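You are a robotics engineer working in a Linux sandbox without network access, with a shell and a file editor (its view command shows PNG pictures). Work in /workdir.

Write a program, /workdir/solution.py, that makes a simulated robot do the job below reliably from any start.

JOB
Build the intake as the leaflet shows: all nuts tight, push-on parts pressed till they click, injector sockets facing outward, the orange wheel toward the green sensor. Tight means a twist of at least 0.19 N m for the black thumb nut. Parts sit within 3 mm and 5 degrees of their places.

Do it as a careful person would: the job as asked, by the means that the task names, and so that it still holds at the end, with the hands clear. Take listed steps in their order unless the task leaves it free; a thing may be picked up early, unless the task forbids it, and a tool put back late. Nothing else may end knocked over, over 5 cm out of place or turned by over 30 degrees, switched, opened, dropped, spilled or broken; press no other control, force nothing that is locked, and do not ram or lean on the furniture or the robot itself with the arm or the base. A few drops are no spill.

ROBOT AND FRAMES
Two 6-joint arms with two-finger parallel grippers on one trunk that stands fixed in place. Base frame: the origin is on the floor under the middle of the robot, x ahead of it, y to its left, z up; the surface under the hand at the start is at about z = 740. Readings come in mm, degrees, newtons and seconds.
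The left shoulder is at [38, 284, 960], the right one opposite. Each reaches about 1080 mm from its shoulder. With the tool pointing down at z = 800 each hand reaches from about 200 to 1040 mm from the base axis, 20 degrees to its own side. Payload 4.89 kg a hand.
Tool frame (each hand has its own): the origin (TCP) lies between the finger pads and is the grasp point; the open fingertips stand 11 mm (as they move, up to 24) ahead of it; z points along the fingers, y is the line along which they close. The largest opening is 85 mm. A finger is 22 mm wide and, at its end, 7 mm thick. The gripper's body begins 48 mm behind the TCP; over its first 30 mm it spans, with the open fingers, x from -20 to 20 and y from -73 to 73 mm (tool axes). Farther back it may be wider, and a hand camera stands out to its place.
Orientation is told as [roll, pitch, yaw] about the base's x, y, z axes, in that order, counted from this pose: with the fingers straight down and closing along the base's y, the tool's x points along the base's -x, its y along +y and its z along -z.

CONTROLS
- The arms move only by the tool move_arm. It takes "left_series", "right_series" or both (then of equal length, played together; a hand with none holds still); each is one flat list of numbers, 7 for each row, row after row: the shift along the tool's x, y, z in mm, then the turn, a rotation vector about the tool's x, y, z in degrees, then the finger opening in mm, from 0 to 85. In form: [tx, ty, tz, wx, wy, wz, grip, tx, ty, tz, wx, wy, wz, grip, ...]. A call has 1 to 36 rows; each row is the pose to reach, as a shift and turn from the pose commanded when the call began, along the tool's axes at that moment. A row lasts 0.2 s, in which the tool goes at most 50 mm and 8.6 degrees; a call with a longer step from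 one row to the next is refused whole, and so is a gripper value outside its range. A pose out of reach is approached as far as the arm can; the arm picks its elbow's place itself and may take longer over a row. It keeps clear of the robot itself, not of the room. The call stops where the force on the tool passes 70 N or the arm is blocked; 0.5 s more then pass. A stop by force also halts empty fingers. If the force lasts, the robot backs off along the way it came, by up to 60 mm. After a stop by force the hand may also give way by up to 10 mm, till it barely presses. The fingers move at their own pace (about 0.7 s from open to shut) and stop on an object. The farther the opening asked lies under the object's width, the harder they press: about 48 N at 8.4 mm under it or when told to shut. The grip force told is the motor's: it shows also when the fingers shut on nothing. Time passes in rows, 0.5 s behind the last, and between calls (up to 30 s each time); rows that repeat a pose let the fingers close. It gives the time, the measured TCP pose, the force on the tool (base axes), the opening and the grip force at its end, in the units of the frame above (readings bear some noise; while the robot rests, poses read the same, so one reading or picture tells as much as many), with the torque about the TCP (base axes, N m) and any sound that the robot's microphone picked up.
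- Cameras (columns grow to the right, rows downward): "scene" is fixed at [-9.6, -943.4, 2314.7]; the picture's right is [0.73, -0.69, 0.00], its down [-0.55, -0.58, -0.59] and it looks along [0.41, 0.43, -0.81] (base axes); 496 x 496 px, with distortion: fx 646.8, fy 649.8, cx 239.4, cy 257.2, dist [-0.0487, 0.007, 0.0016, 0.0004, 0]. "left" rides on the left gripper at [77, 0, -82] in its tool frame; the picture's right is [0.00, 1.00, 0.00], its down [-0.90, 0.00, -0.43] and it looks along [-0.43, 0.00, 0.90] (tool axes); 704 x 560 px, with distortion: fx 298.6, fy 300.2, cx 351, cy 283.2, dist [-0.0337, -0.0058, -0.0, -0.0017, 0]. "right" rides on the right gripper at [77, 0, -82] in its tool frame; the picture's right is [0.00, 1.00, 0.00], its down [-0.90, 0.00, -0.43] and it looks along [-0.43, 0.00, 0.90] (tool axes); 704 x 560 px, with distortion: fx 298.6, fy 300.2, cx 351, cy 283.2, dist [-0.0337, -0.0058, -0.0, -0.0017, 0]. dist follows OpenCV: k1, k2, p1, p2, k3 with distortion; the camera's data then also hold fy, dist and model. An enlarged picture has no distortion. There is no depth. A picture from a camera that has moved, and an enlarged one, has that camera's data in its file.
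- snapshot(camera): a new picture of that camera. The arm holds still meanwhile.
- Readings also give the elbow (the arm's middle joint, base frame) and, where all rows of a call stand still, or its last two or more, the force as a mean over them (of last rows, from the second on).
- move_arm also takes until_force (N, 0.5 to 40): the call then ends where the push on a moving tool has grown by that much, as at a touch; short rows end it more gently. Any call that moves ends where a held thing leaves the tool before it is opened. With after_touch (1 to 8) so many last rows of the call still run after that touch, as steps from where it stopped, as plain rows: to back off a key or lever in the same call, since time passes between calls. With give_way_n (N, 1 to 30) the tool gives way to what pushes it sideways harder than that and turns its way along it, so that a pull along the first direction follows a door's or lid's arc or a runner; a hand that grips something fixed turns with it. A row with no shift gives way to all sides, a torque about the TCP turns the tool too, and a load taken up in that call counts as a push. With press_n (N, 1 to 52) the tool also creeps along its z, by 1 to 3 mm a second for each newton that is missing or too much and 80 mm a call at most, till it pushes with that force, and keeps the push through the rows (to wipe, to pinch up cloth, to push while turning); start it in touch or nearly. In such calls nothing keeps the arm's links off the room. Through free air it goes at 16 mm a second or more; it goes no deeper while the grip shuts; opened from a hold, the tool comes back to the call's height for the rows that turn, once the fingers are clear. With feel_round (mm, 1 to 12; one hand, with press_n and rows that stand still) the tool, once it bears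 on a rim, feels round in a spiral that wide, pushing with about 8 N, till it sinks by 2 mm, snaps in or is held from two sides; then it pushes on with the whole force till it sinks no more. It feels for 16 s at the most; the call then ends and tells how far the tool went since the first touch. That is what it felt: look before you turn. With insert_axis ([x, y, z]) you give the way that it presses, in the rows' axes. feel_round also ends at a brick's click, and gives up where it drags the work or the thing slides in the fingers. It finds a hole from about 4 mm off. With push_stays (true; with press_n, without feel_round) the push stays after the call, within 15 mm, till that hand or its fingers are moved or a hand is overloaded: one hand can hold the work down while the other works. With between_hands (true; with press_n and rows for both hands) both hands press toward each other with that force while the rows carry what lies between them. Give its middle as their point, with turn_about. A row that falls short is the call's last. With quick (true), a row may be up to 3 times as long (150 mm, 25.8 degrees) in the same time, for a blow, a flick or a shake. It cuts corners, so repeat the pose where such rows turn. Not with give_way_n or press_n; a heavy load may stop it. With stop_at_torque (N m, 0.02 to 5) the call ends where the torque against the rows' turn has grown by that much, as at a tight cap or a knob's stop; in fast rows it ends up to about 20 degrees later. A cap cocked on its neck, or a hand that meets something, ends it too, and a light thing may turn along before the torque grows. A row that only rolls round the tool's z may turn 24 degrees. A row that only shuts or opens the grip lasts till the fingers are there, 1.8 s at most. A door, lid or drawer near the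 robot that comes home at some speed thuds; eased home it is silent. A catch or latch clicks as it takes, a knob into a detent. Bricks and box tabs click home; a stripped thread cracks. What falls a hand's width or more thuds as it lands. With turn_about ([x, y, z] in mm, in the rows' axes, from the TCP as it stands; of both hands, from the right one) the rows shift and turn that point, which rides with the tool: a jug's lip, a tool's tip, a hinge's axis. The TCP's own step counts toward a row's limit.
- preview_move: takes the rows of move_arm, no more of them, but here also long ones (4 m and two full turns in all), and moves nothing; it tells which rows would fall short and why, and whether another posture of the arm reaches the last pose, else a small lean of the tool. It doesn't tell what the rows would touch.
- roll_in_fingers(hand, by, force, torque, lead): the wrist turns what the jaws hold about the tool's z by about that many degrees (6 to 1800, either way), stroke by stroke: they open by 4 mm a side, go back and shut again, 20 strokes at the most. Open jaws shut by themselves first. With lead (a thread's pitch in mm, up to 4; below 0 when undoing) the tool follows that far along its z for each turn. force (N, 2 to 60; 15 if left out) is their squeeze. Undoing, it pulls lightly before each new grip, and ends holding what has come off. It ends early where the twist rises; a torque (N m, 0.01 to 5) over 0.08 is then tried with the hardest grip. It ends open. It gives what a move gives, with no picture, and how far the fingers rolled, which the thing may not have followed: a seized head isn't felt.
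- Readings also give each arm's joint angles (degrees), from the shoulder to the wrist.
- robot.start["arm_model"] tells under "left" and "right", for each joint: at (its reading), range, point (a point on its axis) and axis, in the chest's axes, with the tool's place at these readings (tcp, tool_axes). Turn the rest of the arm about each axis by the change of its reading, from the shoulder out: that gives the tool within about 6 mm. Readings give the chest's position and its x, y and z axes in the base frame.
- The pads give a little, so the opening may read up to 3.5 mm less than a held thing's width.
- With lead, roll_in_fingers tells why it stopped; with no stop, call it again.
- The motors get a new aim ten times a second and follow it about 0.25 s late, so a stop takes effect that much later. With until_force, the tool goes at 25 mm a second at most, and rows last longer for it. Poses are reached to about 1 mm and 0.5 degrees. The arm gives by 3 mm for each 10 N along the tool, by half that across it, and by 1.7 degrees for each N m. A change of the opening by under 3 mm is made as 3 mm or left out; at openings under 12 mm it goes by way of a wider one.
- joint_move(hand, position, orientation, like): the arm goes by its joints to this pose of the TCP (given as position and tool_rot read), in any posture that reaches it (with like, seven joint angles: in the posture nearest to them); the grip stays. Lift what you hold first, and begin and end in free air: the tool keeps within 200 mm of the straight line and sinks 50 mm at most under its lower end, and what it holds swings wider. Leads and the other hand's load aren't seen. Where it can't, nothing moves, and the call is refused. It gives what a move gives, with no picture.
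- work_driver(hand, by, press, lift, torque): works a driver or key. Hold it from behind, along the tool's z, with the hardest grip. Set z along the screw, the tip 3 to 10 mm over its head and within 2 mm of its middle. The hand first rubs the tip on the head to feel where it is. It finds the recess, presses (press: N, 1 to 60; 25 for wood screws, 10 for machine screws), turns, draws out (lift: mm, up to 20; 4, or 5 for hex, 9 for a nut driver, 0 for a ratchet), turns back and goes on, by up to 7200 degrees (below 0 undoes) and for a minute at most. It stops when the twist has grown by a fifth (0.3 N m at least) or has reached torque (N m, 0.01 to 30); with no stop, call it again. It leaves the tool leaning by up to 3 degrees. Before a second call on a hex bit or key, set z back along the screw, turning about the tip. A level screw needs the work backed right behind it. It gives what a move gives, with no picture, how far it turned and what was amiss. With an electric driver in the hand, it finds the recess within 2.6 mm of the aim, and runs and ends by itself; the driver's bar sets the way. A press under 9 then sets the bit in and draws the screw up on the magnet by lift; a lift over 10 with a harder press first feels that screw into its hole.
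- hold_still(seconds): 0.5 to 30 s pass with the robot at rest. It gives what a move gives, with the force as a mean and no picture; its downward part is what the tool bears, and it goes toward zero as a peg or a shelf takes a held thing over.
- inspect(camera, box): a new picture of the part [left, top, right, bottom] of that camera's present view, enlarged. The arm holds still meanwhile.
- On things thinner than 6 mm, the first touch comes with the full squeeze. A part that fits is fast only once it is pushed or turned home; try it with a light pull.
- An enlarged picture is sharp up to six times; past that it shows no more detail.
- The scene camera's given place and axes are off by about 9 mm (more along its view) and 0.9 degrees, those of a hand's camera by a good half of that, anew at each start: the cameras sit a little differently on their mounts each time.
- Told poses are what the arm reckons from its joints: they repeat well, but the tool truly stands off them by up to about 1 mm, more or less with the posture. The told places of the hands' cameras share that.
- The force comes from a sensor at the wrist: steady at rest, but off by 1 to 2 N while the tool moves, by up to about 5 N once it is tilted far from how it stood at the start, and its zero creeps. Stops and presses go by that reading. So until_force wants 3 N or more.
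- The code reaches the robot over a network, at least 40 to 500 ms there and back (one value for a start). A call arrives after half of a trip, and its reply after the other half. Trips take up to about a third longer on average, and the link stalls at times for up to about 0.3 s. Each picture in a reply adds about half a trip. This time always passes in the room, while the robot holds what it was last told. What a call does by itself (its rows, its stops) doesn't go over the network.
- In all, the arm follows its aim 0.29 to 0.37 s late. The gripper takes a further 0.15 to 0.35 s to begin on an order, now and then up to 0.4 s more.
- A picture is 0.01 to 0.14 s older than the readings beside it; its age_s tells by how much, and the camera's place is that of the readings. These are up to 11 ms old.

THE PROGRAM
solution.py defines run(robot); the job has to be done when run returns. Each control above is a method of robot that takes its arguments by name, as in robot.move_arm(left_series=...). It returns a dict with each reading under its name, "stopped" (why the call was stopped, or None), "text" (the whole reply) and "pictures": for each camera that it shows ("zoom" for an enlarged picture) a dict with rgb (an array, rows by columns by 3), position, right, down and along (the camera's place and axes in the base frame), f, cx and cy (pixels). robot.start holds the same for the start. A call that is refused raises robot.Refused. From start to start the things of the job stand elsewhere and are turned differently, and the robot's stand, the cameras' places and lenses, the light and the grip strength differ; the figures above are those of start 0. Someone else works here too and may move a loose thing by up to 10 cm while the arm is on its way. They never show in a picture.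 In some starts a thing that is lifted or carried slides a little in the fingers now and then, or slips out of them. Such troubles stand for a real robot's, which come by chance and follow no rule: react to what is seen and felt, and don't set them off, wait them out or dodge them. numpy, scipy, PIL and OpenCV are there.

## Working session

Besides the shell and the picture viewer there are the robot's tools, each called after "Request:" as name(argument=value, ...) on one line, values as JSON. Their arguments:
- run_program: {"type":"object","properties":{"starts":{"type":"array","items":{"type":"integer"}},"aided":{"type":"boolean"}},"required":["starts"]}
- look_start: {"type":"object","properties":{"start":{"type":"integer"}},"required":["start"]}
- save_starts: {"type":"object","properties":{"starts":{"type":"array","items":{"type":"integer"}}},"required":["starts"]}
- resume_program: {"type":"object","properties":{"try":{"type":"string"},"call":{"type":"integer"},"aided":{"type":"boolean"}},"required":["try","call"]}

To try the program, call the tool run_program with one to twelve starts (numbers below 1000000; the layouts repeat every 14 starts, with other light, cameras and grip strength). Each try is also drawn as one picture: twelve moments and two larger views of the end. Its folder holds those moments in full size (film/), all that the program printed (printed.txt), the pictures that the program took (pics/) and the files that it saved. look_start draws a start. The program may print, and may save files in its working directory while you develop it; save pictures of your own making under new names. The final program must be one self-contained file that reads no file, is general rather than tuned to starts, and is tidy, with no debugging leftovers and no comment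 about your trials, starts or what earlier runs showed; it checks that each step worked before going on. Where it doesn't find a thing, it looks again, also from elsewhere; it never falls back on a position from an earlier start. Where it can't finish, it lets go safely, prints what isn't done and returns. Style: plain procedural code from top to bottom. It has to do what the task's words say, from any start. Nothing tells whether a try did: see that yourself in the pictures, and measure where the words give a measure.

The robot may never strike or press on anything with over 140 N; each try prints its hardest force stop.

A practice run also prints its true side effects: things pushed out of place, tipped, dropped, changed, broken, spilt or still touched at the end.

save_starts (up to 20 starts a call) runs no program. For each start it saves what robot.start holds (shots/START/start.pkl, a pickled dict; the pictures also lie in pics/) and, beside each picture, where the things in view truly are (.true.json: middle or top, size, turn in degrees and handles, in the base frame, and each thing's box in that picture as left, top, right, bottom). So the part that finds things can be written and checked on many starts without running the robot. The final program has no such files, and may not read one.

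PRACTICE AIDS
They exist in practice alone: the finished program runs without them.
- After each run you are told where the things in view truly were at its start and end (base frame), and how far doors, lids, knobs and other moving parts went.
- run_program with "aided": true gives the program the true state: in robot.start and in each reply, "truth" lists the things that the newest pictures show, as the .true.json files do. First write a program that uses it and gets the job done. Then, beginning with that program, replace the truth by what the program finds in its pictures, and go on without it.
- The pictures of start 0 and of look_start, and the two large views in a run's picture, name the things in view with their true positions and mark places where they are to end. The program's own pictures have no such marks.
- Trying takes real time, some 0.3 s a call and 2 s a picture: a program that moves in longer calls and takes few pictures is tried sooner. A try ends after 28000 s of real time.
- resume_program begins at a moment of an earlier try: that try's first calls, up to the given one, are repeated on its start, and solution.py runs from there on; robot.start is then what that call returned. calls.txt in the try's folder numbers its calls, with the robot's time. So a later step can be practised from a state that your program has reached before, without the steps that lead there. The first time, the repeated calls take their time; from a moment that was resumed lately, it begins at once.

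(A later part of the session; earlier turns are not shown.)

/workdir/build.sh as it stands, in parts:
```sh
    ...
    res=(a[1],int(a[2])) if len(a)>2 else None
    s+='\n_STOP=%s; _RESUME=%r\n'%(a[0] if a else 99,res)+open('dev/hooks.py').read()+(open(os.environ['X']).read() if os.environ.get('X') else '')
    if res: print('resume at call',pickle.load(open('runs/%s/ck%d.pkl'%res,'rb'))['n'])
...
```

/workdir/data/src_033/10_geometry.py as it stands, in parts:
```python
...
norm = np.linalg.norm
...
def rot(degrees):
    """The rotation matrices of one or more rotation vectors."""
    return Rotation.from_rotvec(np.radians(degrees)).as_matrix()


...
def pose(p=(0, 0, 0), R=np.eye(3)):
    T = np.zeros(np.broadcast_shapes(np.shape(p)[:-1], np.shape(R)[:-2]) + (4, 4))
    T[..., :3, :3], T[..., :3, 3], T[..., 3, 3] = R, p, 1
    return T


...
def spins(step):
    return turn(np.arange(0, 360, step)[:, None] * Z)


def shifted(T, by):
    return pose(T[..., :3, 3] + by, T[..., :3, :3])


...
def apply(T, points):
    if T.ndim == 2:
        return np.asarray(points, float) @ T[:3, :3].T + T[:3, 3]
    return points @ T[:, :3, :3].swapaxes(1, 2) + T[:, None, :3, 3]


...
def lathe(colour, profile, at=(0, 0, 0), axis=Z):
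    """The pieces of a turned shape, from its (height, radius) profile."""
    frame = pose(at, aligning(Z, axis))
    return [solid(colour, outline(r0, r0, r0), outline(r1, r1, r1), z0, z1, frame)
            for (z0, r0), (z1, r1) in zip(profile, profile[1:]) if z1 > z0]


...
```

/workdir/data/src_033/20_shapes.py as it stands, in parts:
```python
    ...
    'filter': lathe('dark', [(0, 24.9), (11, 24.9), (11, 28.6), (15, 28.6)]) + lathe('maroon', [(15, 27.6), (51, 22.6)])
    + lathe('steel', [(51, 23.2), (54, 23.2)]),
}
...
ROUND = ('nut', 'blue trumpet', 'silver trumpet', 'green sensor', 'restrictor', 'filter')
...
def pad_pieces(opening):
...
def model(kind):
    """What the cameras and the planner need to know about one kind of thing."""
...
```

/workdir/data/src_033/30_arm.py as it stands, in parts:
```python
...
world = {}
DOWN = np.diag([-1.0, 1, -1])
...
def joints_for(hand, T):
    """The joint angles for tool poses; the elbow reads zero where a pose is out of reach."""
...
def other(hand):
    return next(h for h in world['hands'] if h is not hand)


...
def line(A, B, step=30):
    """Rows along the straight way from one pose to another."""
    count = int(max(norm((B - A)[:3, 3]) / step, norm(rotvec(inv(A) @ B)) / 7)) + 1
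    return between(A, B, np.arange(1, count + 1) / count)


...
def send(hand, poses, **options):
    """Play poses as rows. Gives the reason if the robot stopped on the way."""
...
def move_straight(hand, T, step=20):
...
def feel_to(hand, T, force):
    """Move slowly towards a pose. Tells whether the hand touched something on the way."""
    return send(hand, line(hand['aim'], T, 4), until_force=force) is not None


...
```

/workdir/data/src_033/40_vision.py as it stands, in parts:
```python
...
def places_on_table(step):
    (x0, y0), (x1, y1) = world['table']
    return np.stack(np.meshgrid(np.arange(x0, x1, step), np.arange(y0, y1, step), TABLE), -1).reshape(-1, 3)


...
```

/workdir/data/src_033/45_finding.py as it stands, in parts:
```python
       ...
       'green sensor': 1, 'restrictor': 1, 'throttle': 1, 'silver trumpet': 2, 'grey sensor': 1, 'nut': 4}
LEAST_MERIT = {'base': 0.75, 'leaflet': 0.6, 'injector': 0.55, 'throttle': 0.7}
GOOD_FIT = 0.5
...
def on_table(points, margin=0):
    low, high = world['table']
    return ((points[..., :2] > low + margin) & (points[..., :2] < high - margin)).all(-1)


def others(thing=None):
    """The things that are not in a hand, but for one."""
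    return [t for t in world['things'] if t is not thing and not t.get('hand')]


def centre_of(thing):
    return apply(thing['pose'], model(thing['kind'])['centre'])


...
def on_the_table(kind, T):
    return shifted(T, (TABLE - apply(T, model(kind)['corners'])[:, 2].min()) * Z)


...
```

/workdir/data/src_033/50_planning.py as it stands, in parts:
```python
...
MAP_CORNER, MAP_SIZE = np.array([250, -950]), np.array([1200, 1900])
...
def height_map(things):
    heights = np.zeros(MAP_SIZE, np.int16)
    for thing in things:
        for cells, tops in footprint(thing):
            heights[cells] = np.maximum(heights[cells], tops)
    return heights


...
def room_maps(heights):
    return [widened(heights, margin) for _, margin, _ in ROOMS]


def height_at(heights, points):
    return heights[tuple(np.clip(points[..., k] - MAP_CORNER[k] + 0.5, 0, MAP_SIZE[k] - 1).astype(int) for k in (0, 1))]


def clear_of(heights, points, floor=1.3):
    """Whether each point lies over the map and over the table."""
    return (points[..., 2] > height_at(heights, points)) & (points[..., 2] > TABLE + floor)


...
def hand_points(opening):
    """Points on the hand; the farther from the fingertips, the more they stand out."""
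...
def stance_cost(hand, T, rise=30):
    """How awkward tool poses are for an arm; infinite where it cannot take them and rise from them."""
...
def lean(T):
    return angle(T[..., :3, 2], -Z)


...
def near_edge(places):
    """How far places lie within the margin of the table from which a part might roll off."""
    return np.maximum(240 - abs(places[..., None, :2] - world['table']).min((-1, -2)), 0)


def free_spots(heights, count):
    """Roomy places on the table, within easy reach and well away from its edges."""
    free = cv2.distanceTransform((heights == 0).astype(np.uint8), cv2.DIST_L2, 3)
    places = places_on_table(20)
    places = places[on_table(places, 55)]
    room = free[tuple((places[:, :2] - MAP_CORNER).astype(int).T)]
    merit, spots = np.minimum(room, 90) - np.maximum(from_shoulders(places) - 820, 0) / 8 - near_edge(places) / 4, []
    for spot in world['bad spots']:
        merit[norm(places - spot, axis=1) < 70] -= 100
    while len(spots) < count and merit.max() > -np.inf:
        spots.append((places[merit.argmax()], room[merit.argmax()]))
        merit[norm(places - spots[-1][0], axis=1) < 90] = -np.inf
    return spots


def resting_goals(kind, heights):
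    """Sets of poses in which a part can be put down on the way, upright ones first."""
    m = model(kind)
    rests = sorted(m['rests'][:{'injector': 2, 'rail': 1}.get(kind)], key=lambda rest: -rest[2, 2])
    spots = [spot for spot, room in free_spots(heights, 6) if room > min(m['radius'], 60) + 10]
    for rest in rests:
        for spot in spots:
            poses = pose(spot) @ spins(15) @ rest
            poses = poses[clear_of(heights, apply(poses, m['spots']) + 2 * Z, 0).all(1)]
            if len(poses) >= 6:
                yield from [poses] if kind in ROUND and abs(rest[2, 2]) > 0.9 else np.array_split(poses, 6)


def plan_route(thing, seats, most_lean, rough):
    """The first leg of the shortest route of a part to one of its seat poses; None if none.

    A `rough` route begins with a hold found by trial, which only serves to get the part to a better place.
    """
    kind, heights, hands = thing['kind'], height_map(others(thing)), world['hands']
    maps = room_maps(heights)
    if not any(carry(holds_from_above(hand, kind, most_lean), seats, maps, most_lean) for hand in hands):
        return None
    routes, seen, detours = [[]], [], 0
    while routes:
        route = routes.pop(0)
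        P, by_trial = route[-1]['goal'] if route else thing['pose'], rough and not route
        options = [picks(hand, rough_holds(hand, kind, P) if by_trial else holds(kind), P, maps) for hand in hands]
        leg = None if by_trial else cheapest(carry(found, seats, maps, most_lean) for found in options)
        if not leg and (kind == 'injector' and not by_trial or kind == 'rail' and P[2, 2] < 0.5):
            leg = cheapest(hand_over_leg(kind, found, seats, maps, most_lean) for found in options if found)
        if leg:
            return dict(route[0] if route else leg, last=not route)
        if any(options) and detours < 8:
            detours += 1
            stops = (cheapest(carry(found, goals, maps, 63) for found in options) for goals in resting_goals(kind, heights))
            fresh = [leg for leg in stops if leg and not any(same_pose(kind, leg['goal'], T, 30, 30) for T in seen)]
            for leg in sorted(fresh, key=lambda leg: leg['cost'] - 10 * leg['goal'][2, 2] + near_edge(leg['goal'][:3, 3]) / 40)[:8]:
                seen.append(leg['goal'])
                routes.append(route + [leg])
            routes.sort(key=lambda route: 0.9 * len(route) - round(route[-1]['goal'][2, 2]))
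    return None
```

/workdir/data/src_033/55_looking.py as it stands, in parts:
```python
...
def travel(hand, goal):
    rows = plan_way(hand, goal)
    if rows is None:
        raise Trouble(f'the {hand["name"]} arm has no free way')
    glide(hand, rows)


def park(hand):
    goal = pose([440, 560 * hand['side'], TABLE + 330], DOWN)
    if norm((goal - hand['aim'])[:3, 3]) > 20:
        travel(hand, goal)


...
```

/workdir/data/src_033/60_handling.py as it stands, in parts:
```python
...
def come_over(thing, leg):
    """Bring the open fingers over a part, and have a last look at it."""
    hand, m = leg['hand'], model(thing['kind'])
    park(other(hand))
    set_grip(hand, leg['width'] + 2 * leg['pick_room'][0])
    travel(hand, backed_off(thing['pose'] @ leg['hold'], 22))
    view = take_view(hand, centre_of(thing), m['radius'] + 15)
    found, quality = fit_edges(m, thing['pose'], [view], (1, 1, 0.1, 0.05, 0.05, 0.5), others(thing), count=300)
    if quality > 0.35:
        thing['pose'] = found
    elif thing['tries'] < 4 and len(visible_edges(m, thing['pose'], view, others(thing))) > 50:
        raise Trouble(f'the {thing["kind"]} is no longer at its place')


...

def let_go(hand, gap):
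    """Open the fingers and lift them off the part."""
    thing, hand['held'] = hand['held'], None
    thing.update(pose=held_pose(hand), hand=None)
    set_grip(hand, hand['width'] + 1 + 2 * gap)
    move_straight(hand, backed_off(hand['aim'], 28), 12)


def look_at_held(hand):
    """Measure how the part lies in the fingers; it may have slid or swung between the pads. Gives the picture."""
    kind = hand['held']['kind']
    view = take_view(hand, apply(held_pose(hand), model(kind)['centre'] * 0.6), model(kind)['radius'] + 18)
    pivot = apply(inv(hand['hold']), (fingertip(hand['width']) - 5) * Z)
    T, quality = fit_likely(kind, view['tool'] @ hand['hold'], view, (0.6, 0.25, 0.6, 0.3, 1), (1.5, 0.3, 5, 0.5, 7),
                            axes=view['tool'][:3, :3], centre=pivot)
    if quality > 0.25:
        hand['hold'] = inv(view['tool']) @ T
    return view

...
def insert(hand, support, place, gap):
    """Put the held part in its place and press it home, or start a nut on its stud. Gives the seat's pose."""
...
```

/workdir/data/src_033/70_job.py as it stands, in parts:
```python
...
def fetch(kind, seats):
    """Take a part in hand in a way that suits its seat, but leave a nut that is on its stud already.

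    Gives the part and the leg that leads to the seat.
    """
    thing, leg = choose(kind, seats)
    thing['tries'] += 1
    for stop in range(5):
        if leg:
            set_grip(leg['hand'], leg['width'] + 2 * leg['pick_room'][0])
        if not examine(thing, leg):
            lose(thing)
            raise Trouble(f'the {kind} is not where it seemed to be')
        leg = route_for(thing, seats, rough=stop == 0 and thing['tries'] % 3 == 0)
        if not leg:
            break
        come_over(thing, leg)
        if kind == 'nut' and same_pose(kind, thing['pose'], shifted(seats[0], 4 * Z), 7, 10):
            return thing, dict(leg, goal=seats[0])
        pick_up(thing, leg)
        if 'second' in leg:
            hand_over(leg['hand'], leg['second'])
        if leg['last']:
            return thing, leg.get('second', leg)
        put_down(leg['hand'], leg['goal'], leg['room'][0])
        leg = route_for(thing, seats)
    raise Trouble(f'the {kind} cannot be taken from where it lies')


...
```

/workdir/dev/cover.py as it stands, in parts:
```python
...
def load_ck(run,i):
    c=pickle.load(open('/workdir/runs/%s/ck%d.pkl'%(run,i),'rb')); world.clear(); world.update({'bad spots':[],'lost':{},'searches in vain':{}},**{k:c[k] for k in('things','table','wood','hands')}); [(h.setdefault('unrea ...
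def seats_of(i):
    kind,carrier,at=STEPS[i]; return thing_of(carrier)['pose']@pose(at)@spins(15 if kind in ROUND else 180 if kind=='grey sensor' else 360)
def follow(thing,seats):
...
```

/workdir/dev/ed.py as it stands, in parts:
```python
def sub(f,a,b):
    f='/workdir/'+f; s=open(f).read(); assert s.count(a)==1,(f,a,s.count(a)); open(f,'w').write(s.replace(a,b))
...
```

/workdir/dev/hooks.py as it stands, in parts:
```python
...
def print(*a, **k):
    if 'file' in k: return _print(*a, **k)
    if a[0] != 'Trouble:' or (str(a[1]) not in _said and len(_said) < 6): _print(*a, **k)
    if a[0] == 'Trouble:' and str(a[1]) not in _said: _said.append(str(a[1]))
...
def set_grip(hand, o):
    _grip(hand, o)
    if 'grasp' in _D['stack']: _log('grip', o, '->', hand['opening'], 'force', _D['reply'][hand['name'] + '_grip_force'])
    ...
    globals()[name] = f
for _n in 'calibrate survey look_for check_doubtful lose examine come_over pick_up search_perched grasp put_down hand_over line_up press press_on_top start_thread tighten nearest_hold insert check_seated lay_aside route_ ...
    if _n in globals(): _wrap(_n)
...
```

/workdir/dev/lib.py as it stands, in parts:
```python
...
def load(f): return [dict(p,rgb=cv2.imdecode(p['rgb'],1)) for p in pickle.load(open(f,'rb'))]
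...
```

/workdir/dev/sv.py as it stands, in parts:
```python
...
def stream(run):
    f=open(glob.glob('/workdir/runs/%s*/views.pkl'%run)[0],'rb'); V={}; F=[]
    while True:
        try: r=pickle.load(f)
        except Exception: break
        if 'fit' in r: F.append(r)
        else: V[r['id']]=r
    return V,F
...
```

View /workdir/v/a.png

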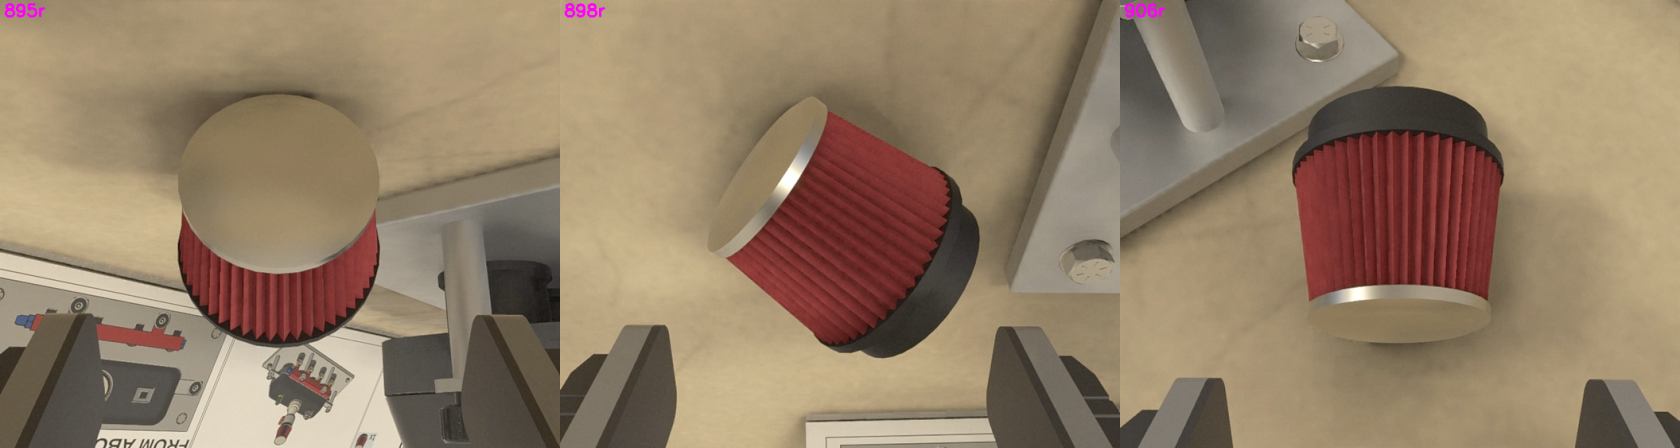

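```bash
cd /workdir; python - <<'P'
import sys; sys.path.insert(0,'dev')
from ed import *
sub('src/20_shapes.py',"lathe('steel', [(51, 23.2), (54, 23.2)])","lathe('mirror', [(51, 23.2), (54, 23.2)])")
sub('src/45_finding.py',"'throttle': 0.7}","'throttle': 0.7, 'filter': 0.7}")
f='src/60_handling.py'
sub(f,"(1, 1, 0.1, 0.05, 0.05, 0.5), others(thing), count=300)","(2, 2, 0.1, 0.05, 0.05, 0.5), others(thing), count=900)")
sub(f,'''    let_go(hand, gap)
    thing['pose'] = on_the_table(thing['kind'], thing['pose'])
''','''    let_go(hand, gap)
    thing.update(pose=on_the_table(thing['kind'], thing['pose']), stops=[goal, *thing.get('stops', [])[:3]])


def drag(thing):
    """Press the shut fingertips on a part that no hold suits, and drag it to a better place."""
    plan = plan_drag(thing)
    if plan:
        hand, T, way = plan
        park(other(hand))
        set_grip(hand, 0)
        travel(hand, shifted(T, 20 * Z))
        if feel_to(hand, shifted(T, -4 * Z), 4):
            pressed = shifted(hand['aim'], -2 * Z)
            send(hand, [pressed, *line(pressed, shifted(pressed, way), 5)])
            thing['pose'] = shifted(thing['pose'], way)
        move_straight(hand, shifted(hand['aim'], 25 * Z), 12)
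''')
f='src/50_planning.py'
sub(f,"routes, seen, detours = [[]], [], 0","routes, seen, detours = [[]], list(thing.get('stops', [])), 0")
sub(f,'''    free = cv2.distanceTransform((heights == 0).astype(np.uint8), cv2.DIST_L2, 3)
    places = places_on_table(20)
    places = places[on_table(places, 55)]
    room = free[tuple((places[:, :2] - MAP_CORNER).astype(int).T)]
''','''    places = places_on_table(20)
    places = places[on_table(places, 55)]
    room = room_round(heights, places)
''')
sub(f,'''def free_spots(''','''def room_round(heights, places):
    return height_at(cv2.distanceTransform((heights == 0).astype(np.uint8), cv2.DIST_L2, 3), places)


def free_spots(''')
sub(f,"spots = [spot for spot, room in free_spots(heights, 6) if","spots = [spot for spot, room in free_spots(heights, 8) if")
open('/workdir/'+f,'a').write('''

def drag_ways(thing, heights):
    """The free level shifts of a part, along its axis if it can roll; those towards more room and the arms first."""
    P, ways = thing['pose'], 60 * spins(10)[:, :3, 0]
    rolls = thing['kind'] in (*ROUND, 'injector') and abs(P[2, 2]) < 0.5
    points = apply(P, model(thing['kind'])['spots']) + 2 * Z
    free = [clear_of(heights, points + share * ways[:, None], 0).sum(1) for share in np.linspace(0, 1, 7)]
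    ways = ways[(np.min(free, axis=0) == free[0]) & (abs(ways @ P[:3, 2]) >= 55 * rolls)]
    ends = centre_of(thing) + ways
    reach = np.min([norm((ends - hand['shoulder'])[:, :2], axis=1) for hand in world['hands']], axis=0)
    return ways[np.argsort(np.maximum(reach, 900) + near_edge(ends) / 2 - np.minimum(room_round(heights, ends), 70))]


def plan_drag(thing, count=20000):
    """A hand, a tool pose with the shut fingertips on top of a part, and a shift that is free for both; None if none."""
    m, P, random = model(thing['kind']), thing['pose'], np.random.default_rng()
    heights, own = height_map(others(thing)), height_map([thing])
    turns = rot(random.uniform(-55, 55, (count, 3)) * [1, 1, 0]) @ rot(random.uniform(0, 360, (count, 1)) * Z) @ DOWN
    corners = apply(pose(R=turns), np.vstack([piece['rings'][1] for piece in pad_pieces(0)]))
    spots = random.choice(apply(P, m['skin'][m['skin_normals'] @ P[2, :3] > 0.97]), count)
    poses = pose(spots - corners[range(count), corners[..., 2].argmin(1)], turns)
    cost = lean(poses) / 15 + norm((spots - centre_of(thing))[:, :2], axis=1) / 5 - spots[:, 2] / 3
    margins, points = room_maps(heights)[1], hand_points(0)
    for way in drag_ways(thing, heights)[:8]:
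        for hand in sorted(world['hands'], key=lambda hand: norm(hand['shoulder'] - P[:3, 3])):
            costs = cost + stance_cost(hand, poses, 10) + stance_cost(hand, shifted(poses, way), 10)
            for i in np.argsort(costs)[:min(300, np.isfinite(costs).sum())]:
                on_the_way = apply(shifted(poses[i], np.outer(np.linspace(0, 1, 7), way)), points)
                if clear_of(own, on_the_way[0] + Z).all() and clear_of(margins, on_the_way, 3).all():
                    return hand, poses[i], way
    return None
''')
sub('src/70_job.py','''        if not leg:
            break
        come_over''','''        if not leg:
            if thing['tries'] > 1:
                drag(thing)
            break
        come_over''')
sub('dev/hooks.py',"examine come_over","examine drag plan_drag come_over")
P
cat > dev/t_drag.py <<'P'
exec(open('/workdir/dev/cover.py').read().split("if __name__")[0])
exec(open('/workdir/dev/sv.py').read().split("if __name__")[0].split('\n',2)[2])
load_ck('033_start72',3); V,F=stream('033_start72'); i=max(V); world['things']=V[i]['things']
thing=[t for t in world['things'] if t['kind']=='injector' and t['loose']][0]
import os; os.makedirs('runs/x72',exist_ok=True)
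c=pickle.load(open('runs/033_start72/ck3.pkl','rb')); c['things']=pickle.loads(pickle.dumps(V[i]['things'])); c['n']=221
for t in c['things']: t['tries']=1
pickle.dump(c,open('runs/x72/ck3.pkl','wb'))
print(drag_ways(thing,height_map(others(thing))))
for k in range(3):
    t0=time.process_time(); p=plan_drag(thing); print(p and (p[0]['name'],p[1][:3,3],p[1][:3,2],lean(p[1]),p[2],joints_for(p[0],p[1])),time.process_time()-t0)
thing['pose']=shifted(thing['pose'],p[2]); print(follow(thing,seats_of(3)))
P
python dev/t_drag.py
```

```text
[[-20.52  56.38   0.  ]
 [-20.52 -56.38   0.  ]
 [-10.42  59.09   0.  ]
 [-10.42 -59.09   0.  ]
 [  0.    60.     0.  ]
 [ -0.   -60.     0.  ]]
('right', array([1044.86,  -28.85,  778.  ]), array([ 0.6 ,  0.38, -0.7 ]), np.float64(45.193731848391785), array([-20.52,  56.38,   0.  ]), array([  10.97,   89.79,   12.19,  145.14,   75.02, -138.52])) 0.250668329
('left', array([1036.23,    0.89,  777.8 ]), array([ 0.81, -0.19, -0.56]), np.float64(56.21744076551292), array([-20.52,  56.38,   0.  ]), array([ 16.72,  91.96,  15.27, 163.39,  93.18, -62.87])) 0.22090437500000015
('left', array([1037.73,    4.58,  778.32]), array([ 0.78, -0.27, -0.56]), np.float64(55.80120897268307), array([-20.52,  56.38,   0.  ]), array([ 14.92,  90.17,  18.73, 164.62,  86.28, -56.05])) 0.20748948899999986
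llH
```

```bash
cd /workdir && cat build.sh && wc -l src/*.py && cat dev/hooks.py && ls runs | tail -20 && ls dev
```

```text
#!/bin/bash
# usage: build.sh final | build.sh [stop_after_step] [run_folder step]
cd /workdir
python - "$@" <<'P'
import sys,glob,pickle,os
s='\n\n'.join(open(f).read() for f in sorted(glob.glob('src/*.py'))); a=sys.argv[1:]
if a[:1]!=['final']:
    res=(a[1],int(a[2])) if len(a)>2 else None
    s+='\n_STOP=%s; _RESUME=%r\n'%(a[0] if a else 99,res)+open('dev/hooks.py').read()+(open(os.environ['X']).read() if os.environ.get('X') else '')
    if res: print('resume at call',pickle.load(open('runs/%s/ck%d.pkl'%res,'rb'))['n'])
open('solution.py','w').write(s); compile(s,'s','exec'); print(s.count('\n'),'lines')
P
    17 src/00_header.py
   182 src/10_geometry.py
   151 src/20_shapes.py
   164 src/30_arm.py
   300 src/40_vision.py
   164 src/45_finding.py
   399 src/50_planning.py
   234 src/55_looking.py
   314 src/60_handling.py
   117 src/70_job.py
  2042 total

# ================= DEV HOOKS
import time as _time, pickle as _pk, os as _os, traceback as _tb, resource as _rs
np.set_printoptions(precision=1, suppress=True, linewidth=200)
_LIMIT = 3600; _GO_ON = False; _print = print; _said = []
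def print(*a, **k):
    if 'file' in k: return _print(*a, **k)
    if a[0] != 'Trouble:' or (str(a[1]) not in _said and len(_said) < 6): _print(*a, **k)
    if a[0] == 'Trouble:' and str(a[1]) not in _said: _said.append(str(a[1]))
_D = dict(n=0, clock=0, depth=0, step=0, stack=[], nv=0)
_LOG = open('log.txt', 'w'); _VF = open('views.pkl', 'wb')
def _log(*a): print('%4d %6.1f' % (_D['n'], _D['clock']), ' ' * _D['depth'], *a, file=_LOG, flush=True)
class _Stop(BaseException): pass
class _Rob:
    def __init__(s, r): s.r = r; s.start = r.start; s.Refused = r.Refused
    def __getattr__(s, name):
        def f(**k):
            try: r = getattr(s.r, name)(**k)
            except Exception as e: _log('REFUSED', name, e); raise
            _D['n'] += 1; _D['clock'] = r.get('clock', _D['clock'])
            ex = {a: b for a, b in r.items() if not a.startswith(('left', 'right', 'chest', 'stopped in', 'taken', 'stops so far')) and 'times; it' not in a and a not in ('text', 'clock', 'truth', 'pictures') and b is not None}
            if 'press' in _D['stack']: ex.pop('heard', 0)
            if ex and not (len(ex) == 1 and 'until_force' in k and 'changed by as much' in str(ex.get('stopped'))): _log('REPLY', name, ex)
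            _D['reply'] = r
            if 'left the tool' in str(r.get('stopped')):
                n = 'left' if 'left hand' in r['stopped'] else 'right'; b = thing_of('base')['pose'][:3, 3]
                _log('SLIP', n, 'at', np.array(r[n + '_position']), 'rel base', np.array(r[n + '_position']) - b, 'pick', _D.get('pick'), 'w', r[n + '_gripper_width'], r[n + '_grip_force'], r.get('heard'), _D['stack'][-2:])
            if _D['clock'] > _LIMIT: raise _Stop('time')
            if 'press' in _D['stack'] or 'start_thread' in _D['stack'] or name == 'roll_in_fingers':
                h = _D['hand']; n = h['name']; T = pose(r[n + '_position'], Rotation.from_euler('xyz', r[n + '_tool_rot'], degrees=True).as_matrix() @ DOWN) @ h['hold']
                d = (T - _D['seat'])[:3, 3] if 'press' not in _D['stack'] else np.array(r[n + '_position']) - _D['home'][:3, 3]; F = r[n + '_contact_force']
                if 'press' in _D['stack']: _D.setdefault('tr', []).append(('%.1f/%.0f' % (d[2], F[2])) + ('!' + r['heard'] if r.get('heard') else '')); _D['lat'] = max(_D.get('lat', (0,)), (norm(F[:2]), str(d[:2]), str(np.array(F[:2]))))
                else: _log('  .', d, 'F', np.array(F), 'M', r[n + '_moment'], 'w', r[n + '_gripper_width'])
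            return r
        return f
_grip = set_grip
def set_grip(hand, o):
    _grip(hand, o)
    if 'grasp' in _D['stack']: _log('grip', o, '->', hand['opening'], 'force', _D['reply'][hand['name'] + '_grip_force'])
def _brief(x):
    if isinstance(x, dict): return x.get('name') or (x.get('kind') and '%s%s' % (x['kind'], centre_of(x).round())) or ('hold' in x and 'leg[%s w%.0f %s last=%s%s cost%.1f]' % (x['hand']['name'], x['width'], x.get('pick_room'), x.get('last'), ' H' * ('second' in x), x['cost'])) or 'dict'
    if isinstance(x, np.ndarray): return str(x[:3, 3]) + 'l%.0f' % lean(x) if x.shape == (4, 4) else str(x) if x.size < 4 else 'arr'
    if isinstance(x, (list, tuple)): return '(' + ','.join(map(_brief, x)) + ')' if len(x) < 4 else 'n%d' % len(x)
    return '%.2f' % x if isinstance(x, float) else str(x)[:30]
def _wrap(name):
    g = globals()[name]
    def f(*a, **k):
        _log(name, *map(_brief, a)); _D['depth'] += 1; _D['stack'].append(name)
        if name == 'line_up': _D['hand'] = a[0]
        if name == 'tighten': _D['hand'], _D['seat'] = a[0], a[2]
        if name == 'press': _D['home'] = a[1]
        if name == 'grasp': _D['pick'] = (a[1]['kind'], a[2][:3, 3].round().tolist(), _D['clock'])
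        try:
            r = g(*a, **k)
            if name == 'line_up': _D['seat'] = r
            if name == 'press': _log('PRESS', ' '.join(_D.pop('tr', [])), 'lat', *_D.pop('lat', (0,))[1:])
            if r is not None and name not in ('look_at_held', 'search_perched', 'plan_route', 'overview', 'views_of', 'go_and_see', 'line_up', 'insert'): _log('->', _brief(r))
            return r
        except Trouble as e:
            if not getattr(e, 'seen', 0): e.seen = 1; _log('TROUBLE', e)
            raise
        finally: _D['depth'] -= 1; _D['stack'].pop()
    globals()[name] = f
for _n in 'calibrate survey look_for check_doubtful lose examine drag plan_drag come_over pick_up search_perched grasp put_down hand_over line_up press press_on_top start_thread tighten nearest_hold insert check_seated lay_aside route_for look_at_held'.split():
    if _n in globals(): _wrap(_n)
for _n in globals().get('_MORE', '').split(): _wrap(_n)
def _things(): return [{k: v for k, v in t.items() if k not in ('patches', 'drawn')} for t in world['things']]
_take = take_view
def take_view(hand, *a, **k):
    v = _take(hand, *a, **k); v['id'] = _D['n']; o = other(hand)
    _pk.dump(dict(id=v['id'], rgb=cv2.imencode('.jpg', v['rgb'], [1, 93, cv2.IMWRITE_JPEG_SAMPLING_FACTOR, cv2.IMWRITE_JPEG_SAMPLING_FACTOR_444])[1], f=v['f'], centre=v['centre'], camera=v['camera'], tool=v['tool'], opening=hand['opening'], other=(o['opening'], o['tool']),
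                  things=_things(), stack=list(_D['stack']), hold=hand.get('hold'), held=hand['held'] and hand['held']['kind'], table=world.get('table'), wood=world['wood'], truth=_D['reply'].get('truth'), step=_D['step']), _VF); _VF.flush()
    return v
_fit = fit_edges
def fit_edges(m, expected, views, give, *a, **k):
    T, q = _fit(m, expected, views, give, *a, **k); top = _D['stack'][-1] if _D['stack'] else ''
    if top not in ('survey', 'look_for') and '_search' not in _D['stack'] and views:
        kind = next((n for n in PIECES if model(n)['solids'] is m['solids']), 'pads'); R = views[0]['tool'][:3, :3] if top in ('look_at_held', 'hand_over') else np.eye(3)
        _log('fit', kind, 'v', [v.get('id') for v in views], 'q%.2f' % q, (apply(T, m['centre']) - apply(expected, m['centre'])) @ R, rotvec(T @ inv(expected)) @ R)
        _pk.dump(dict(fit=kind, ids=[v.get('id') for v in views], T=T, expected=expected, q=q, top=top, give=give), _VF)
    return T, q
_search = ranked
def ranked(kind, *a, **k):
    _D['stack'].append('_search')
    try: r = _search(kind, *a, **k)
    finally: _D['stack'].pop()
    _log('search', kind, [v.get('id') for v in a[1]][-3:], len(r), ' '.join('%.2f(%.2f)@%.0f,%.0f,%.0f/%.0f' % (x[0], x[1], *apply(x[2], model(kind)['centre']), angle(x[2][:3, 2], Z)) for x in r[:5])); return r
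_do = do_step
def do_step(*a):
    i = _D['step'] = STEPS.index(a); _log('=== STEP', i, a[0], 'cpu %.0f' % _time.process_time())
    if not _os.path.exists('ck%d.pkl' % i):
        _pk.dump(dict(n=_D['n'], things=_things(), table=world['table'], wood=world['wood'], hands=[{k: v for k, v in h.items() if k not in ('lens',)} | dict(lens={k: (v if k != 'rgb' else np.zeros(v.shape[:2] + (0,))) for k, v in h['lens'].items()}) for h in world['hands']]), open('ck%d.pkl' % i, 'wb'))
    if i > _STOP: raise _Stop('stop')
    return _do(*a)
_keep = keep_trying
def keep_trying(action, *a):
    def logged(*a):
        try: return action(*a)
        except Trouble as e:
            if not getattr(e, 'seen', 0): _log('TROUBLE', e)
            raise
        except Exception: _log('Error', _tb.format_exc()); raise
    ok = _keep(logged, *a)
    if not ok: _log('FAILED', a); print('FAILED', a)
    return ok or (_GO_ON and action is do_step)
_run = run
def run(robot):
    global set_up, get_ready
    rob = _Rob(robot); steps = list(STEPS)
    if _RESUME:
        c = _pk.load(open('/workdir/runs/%s/ck%d.pkl' % _RESUME, 'rb')); _D['n'] = c['n']
        def set_up(r): world.update({'robot': r, 'lost': {}, 'searches in vain': {}, 'bad spots': [], 'clicks': 0}, **{k: c[k] for k in ('things', 'table', 'wood', 'hands')}); STEPS[:] = steps[_RESUME[1]:]; [(h.setdefault('unreached', []), h.setdefault('told mount', CAMERA)) for h in world['hands']]
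        def get_ready(): STEPS[:] = steps
    try: _run(rob)
    except _Stop: pass
    except Exception: _log(_tb.format_exc()); print(_tb.format_exc()[-700:])
    _log('END cpu %.0f rss %d' % (_time.process_time(), _rs.getrusage(0).ru_maxrss / 1024))
026_start60
026_start61
026_start62
026_start63
028_start58
029_start58
030_start58
031_start58
032_start54
033_start64
033_start65
033_start66
033_start67
033_start68
033_start69
033_start70
033_start71
033_start72
033_start73
x72
Ts.pkl
ba.py
ba2.py
base0.py
cal3.py
cover.py
cover_old.py
data.py
dims.py
e1.py
e2.py
e3.py
ed.py
hooks.py
lib.py
lib_old.py
meas.py
mosaic.py
old_geometry.py
old_shapes.py
p0.py
p1.py
p2.py
p3.py
refcal.py
rep.py
show.py
showp.py
step.sh
sv.py
t_53.py
t_cal.py
t_cam.py
t_col.py
t_cs.py
t_cyc.py
t_drag.py
t_far.py
t_far2.py
t_find.py
t_guard.py
t_leaf.py
t_meet.py
t_perch.py
t_perch2.py
t_plan.py
t_seat.py
t_seat2.py
t_spin.py
t_spots.py
t_spots_old.py
t_stud.py
t_stud2.py
t_survey.py
t_told.py
tune.py
x1.py
x2.py
x3.py
x4.py
x5.py
x6.py
```

```bash
cd /workdir && cat src/00_header.py src/70_job.py
```

```text
"""Build the intake as its leaflet shows.

The hand cameras find each part by its colours and measure it by its edges. A planner chooses the
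hand and the hold, if need be by way of the other hand or the table. Each part is lined up with its
seat by sight, pressed or screwed home by force, and looked at again once it is let go.
Lengths are in mm and angles in degrees; a pose is a 4 x 4 matrix.
"""
import contextlib
import functools
import itertools

import cv2
import numpy as np
from scipy.spatial.transform import Rotation

TABLE = 740.0

# ---------------------------------------------------------------- the job

# The leaflet's steps: the part, the thing that carries it, and its place there.
STEPS = ([('injector', 'base', (BOSS_X, y, 16)) for y in ROW] + [('rail', 'base', (BOSS_X, 0, 60))]
         + [('nut', 'base', (x, y, 87)) for x, y in RAIL_STUDS]
         + [(colour + ' trumpet', 'base', (0, y, 38.5)) for colour, y in zip(('silver', 'blue', 'blue', 'silver'), ROW)]
         + [('cover', 'base', (0, 0, 62))] + [('nut', 'base', (x, y, 66)) for x, y in COVER_STUDS]
         + [('grey sensor', 'cover', (0, 82, 45)), ('green sensor', 'cover', (0, -82, 45)),
            ('restrictor', 'cover', (0, 0, 48)), ('throttle', 'cover', (0, 0, 100.3)), ('filter', 'cover', (0, 0, 126.6))])


def route_for(thing, seats, rough=False):
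    """The first leg of a part's route: by the usual holds unless told otherwise, with the hand as upright as can be."""
    upright, leaning = (1, 8) if thing['kind'] == 'nut' else (17, 32)
    ways = [(leaning, True)] * rough + [(upright, False), (leaning, False), (leaning, True)]
    return next(filter(None, (plan_route(thing, seats, *way) for way in ways)), None)


def choose(kind, seats):
    """A loose part of a kind, and the first leg of its route if there is one. One that lies on other things goes first."""
    choices = []
    for thing in world['things']:
        if thing['kind'] == kind and thing['loose']:
            leg = route_for(thing, seats)
            cost = leg['cost'] + 10 * (not leg['last']) if leg else 100
            choices.append((cost + 5 * thing.setdefault('tries', 0) + 50 * at_rest(kind, thing['pose']), thing, leg))
    if not choices:
        raise Trouble(f'no {kind} is to be seen')
    return min(choices, key=lambda choice: choice[0])[1:]


def fetch(kind, seats):
    """Take a part in hand in a way that suits its seat, but leave a nut that is on its stud already.

    Gives the part and the leg that leads to the seat.
    """
    thing, leg = choose(kind, seats)
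    thing['tries'] += 1
    for stop in range(5):
        if leg:
            set_grip(leg['hand'], leg['width'] + 2 * leg['pick_room'][0])
        if not examine(thing, leg):
            lose(thing)
            raise Trouble(f'the {kind} is not where it seemed to be')
        leg = route_for(thing, seats, rough=stop == 0 and thing['tries'] % 3 == 0)
        if not leg:
            if thing['tries'] > 1:
                drag(thing)
            break
        come_over(thing, leg)
        if kind == 'nut' and same_pose(kind, thing['pose'], shifted(seats[0], 4 * Z), 7, 10):
            return thing, dict(leg, goal=seats[0])
        pick_up(thing, leg)
        if 'second' in leg:
            hand_over(leg['hand'], leg['second'])
        if leg['last']:
            return thing, leg.get('second', leg)
        put_down(leg['hand'], leg['goal'], leg['room'][0])
        leg = route_for(thing, seats)
    raise Trouble(f'the {kind} cannot be taken from where it lies')


def do_step(kind, carrier, at):
    look_for_missing()
    support = thing_of(carrier)
    seats = support['pose'] @ pose(at) @ spins(15 if kind in ROUND else 180 if kind == 'grey sensor' else 360)
    thing, leg = fetch(kind, seats)
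    hand, seat = leg['hand'], leg['goal']
    if hand['held']:
        seat = insert(hand, support, inv(support['pose']) @ seat, leg['room'][0])
    if kind == 'nut':
        tighten(hand, thing, seat)
    check_seated(hand, thing, seat)


def keep_trying(action, *arguments):
    """Do something, starting afresh after trouble. Tells whether it got done."""
    for _ in range(12):
        try:
            recover()
            action(*arguments)
            return True
        except (Trouble, world['robot'].Refused, ValueError, IndexError) as trouble:
            print('Trouble:', trouble)
    return False


def get_ready():
    for hand in world['hands']:
        calibrate(hand)
    survey()


def clear_hands():
    for hand in world['hands']:
        park(hand)


def set_up(robot):
    world.update({'robot': robot, 'things': [], 'lost': {}, 'searches in vain': {}, 'bad spots': [], 'clicks': 0,
                  'wood': np.log([200, 165, 115], dtype=np.float32)})
    world['hands'] = [dict(name=name, side=side, shoulder=np.array([60, 420 * side, 960]), mount=CAMERA, held=None, grip=85,
                           unreached=[], lens=robot.start['pictures'][name]) for name, side in (('left', 1), ('right', -1))]
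    take_readings(robot.start)
    for hand in world['hands']:
        hand.update({'aim': hand['tool'], 'told mount': inv(hand['tool']) @ told_camera(hand['lens'])})


def run(robot):
    cv2.setNumThreads(1)
    set_up(robot)
    left_to_do = list(STEPS)
    if keep_trying(get_ready):
        while left_to_do and keep_trying(do_step, *left_to_do[0]):
            left_to_do.pop(0)
    keep_trying(clear_hands)
    print('Not done: ' + ', '.join(step[0] for step in left_to_do) if left_to_do else 'The intake is built.')
```

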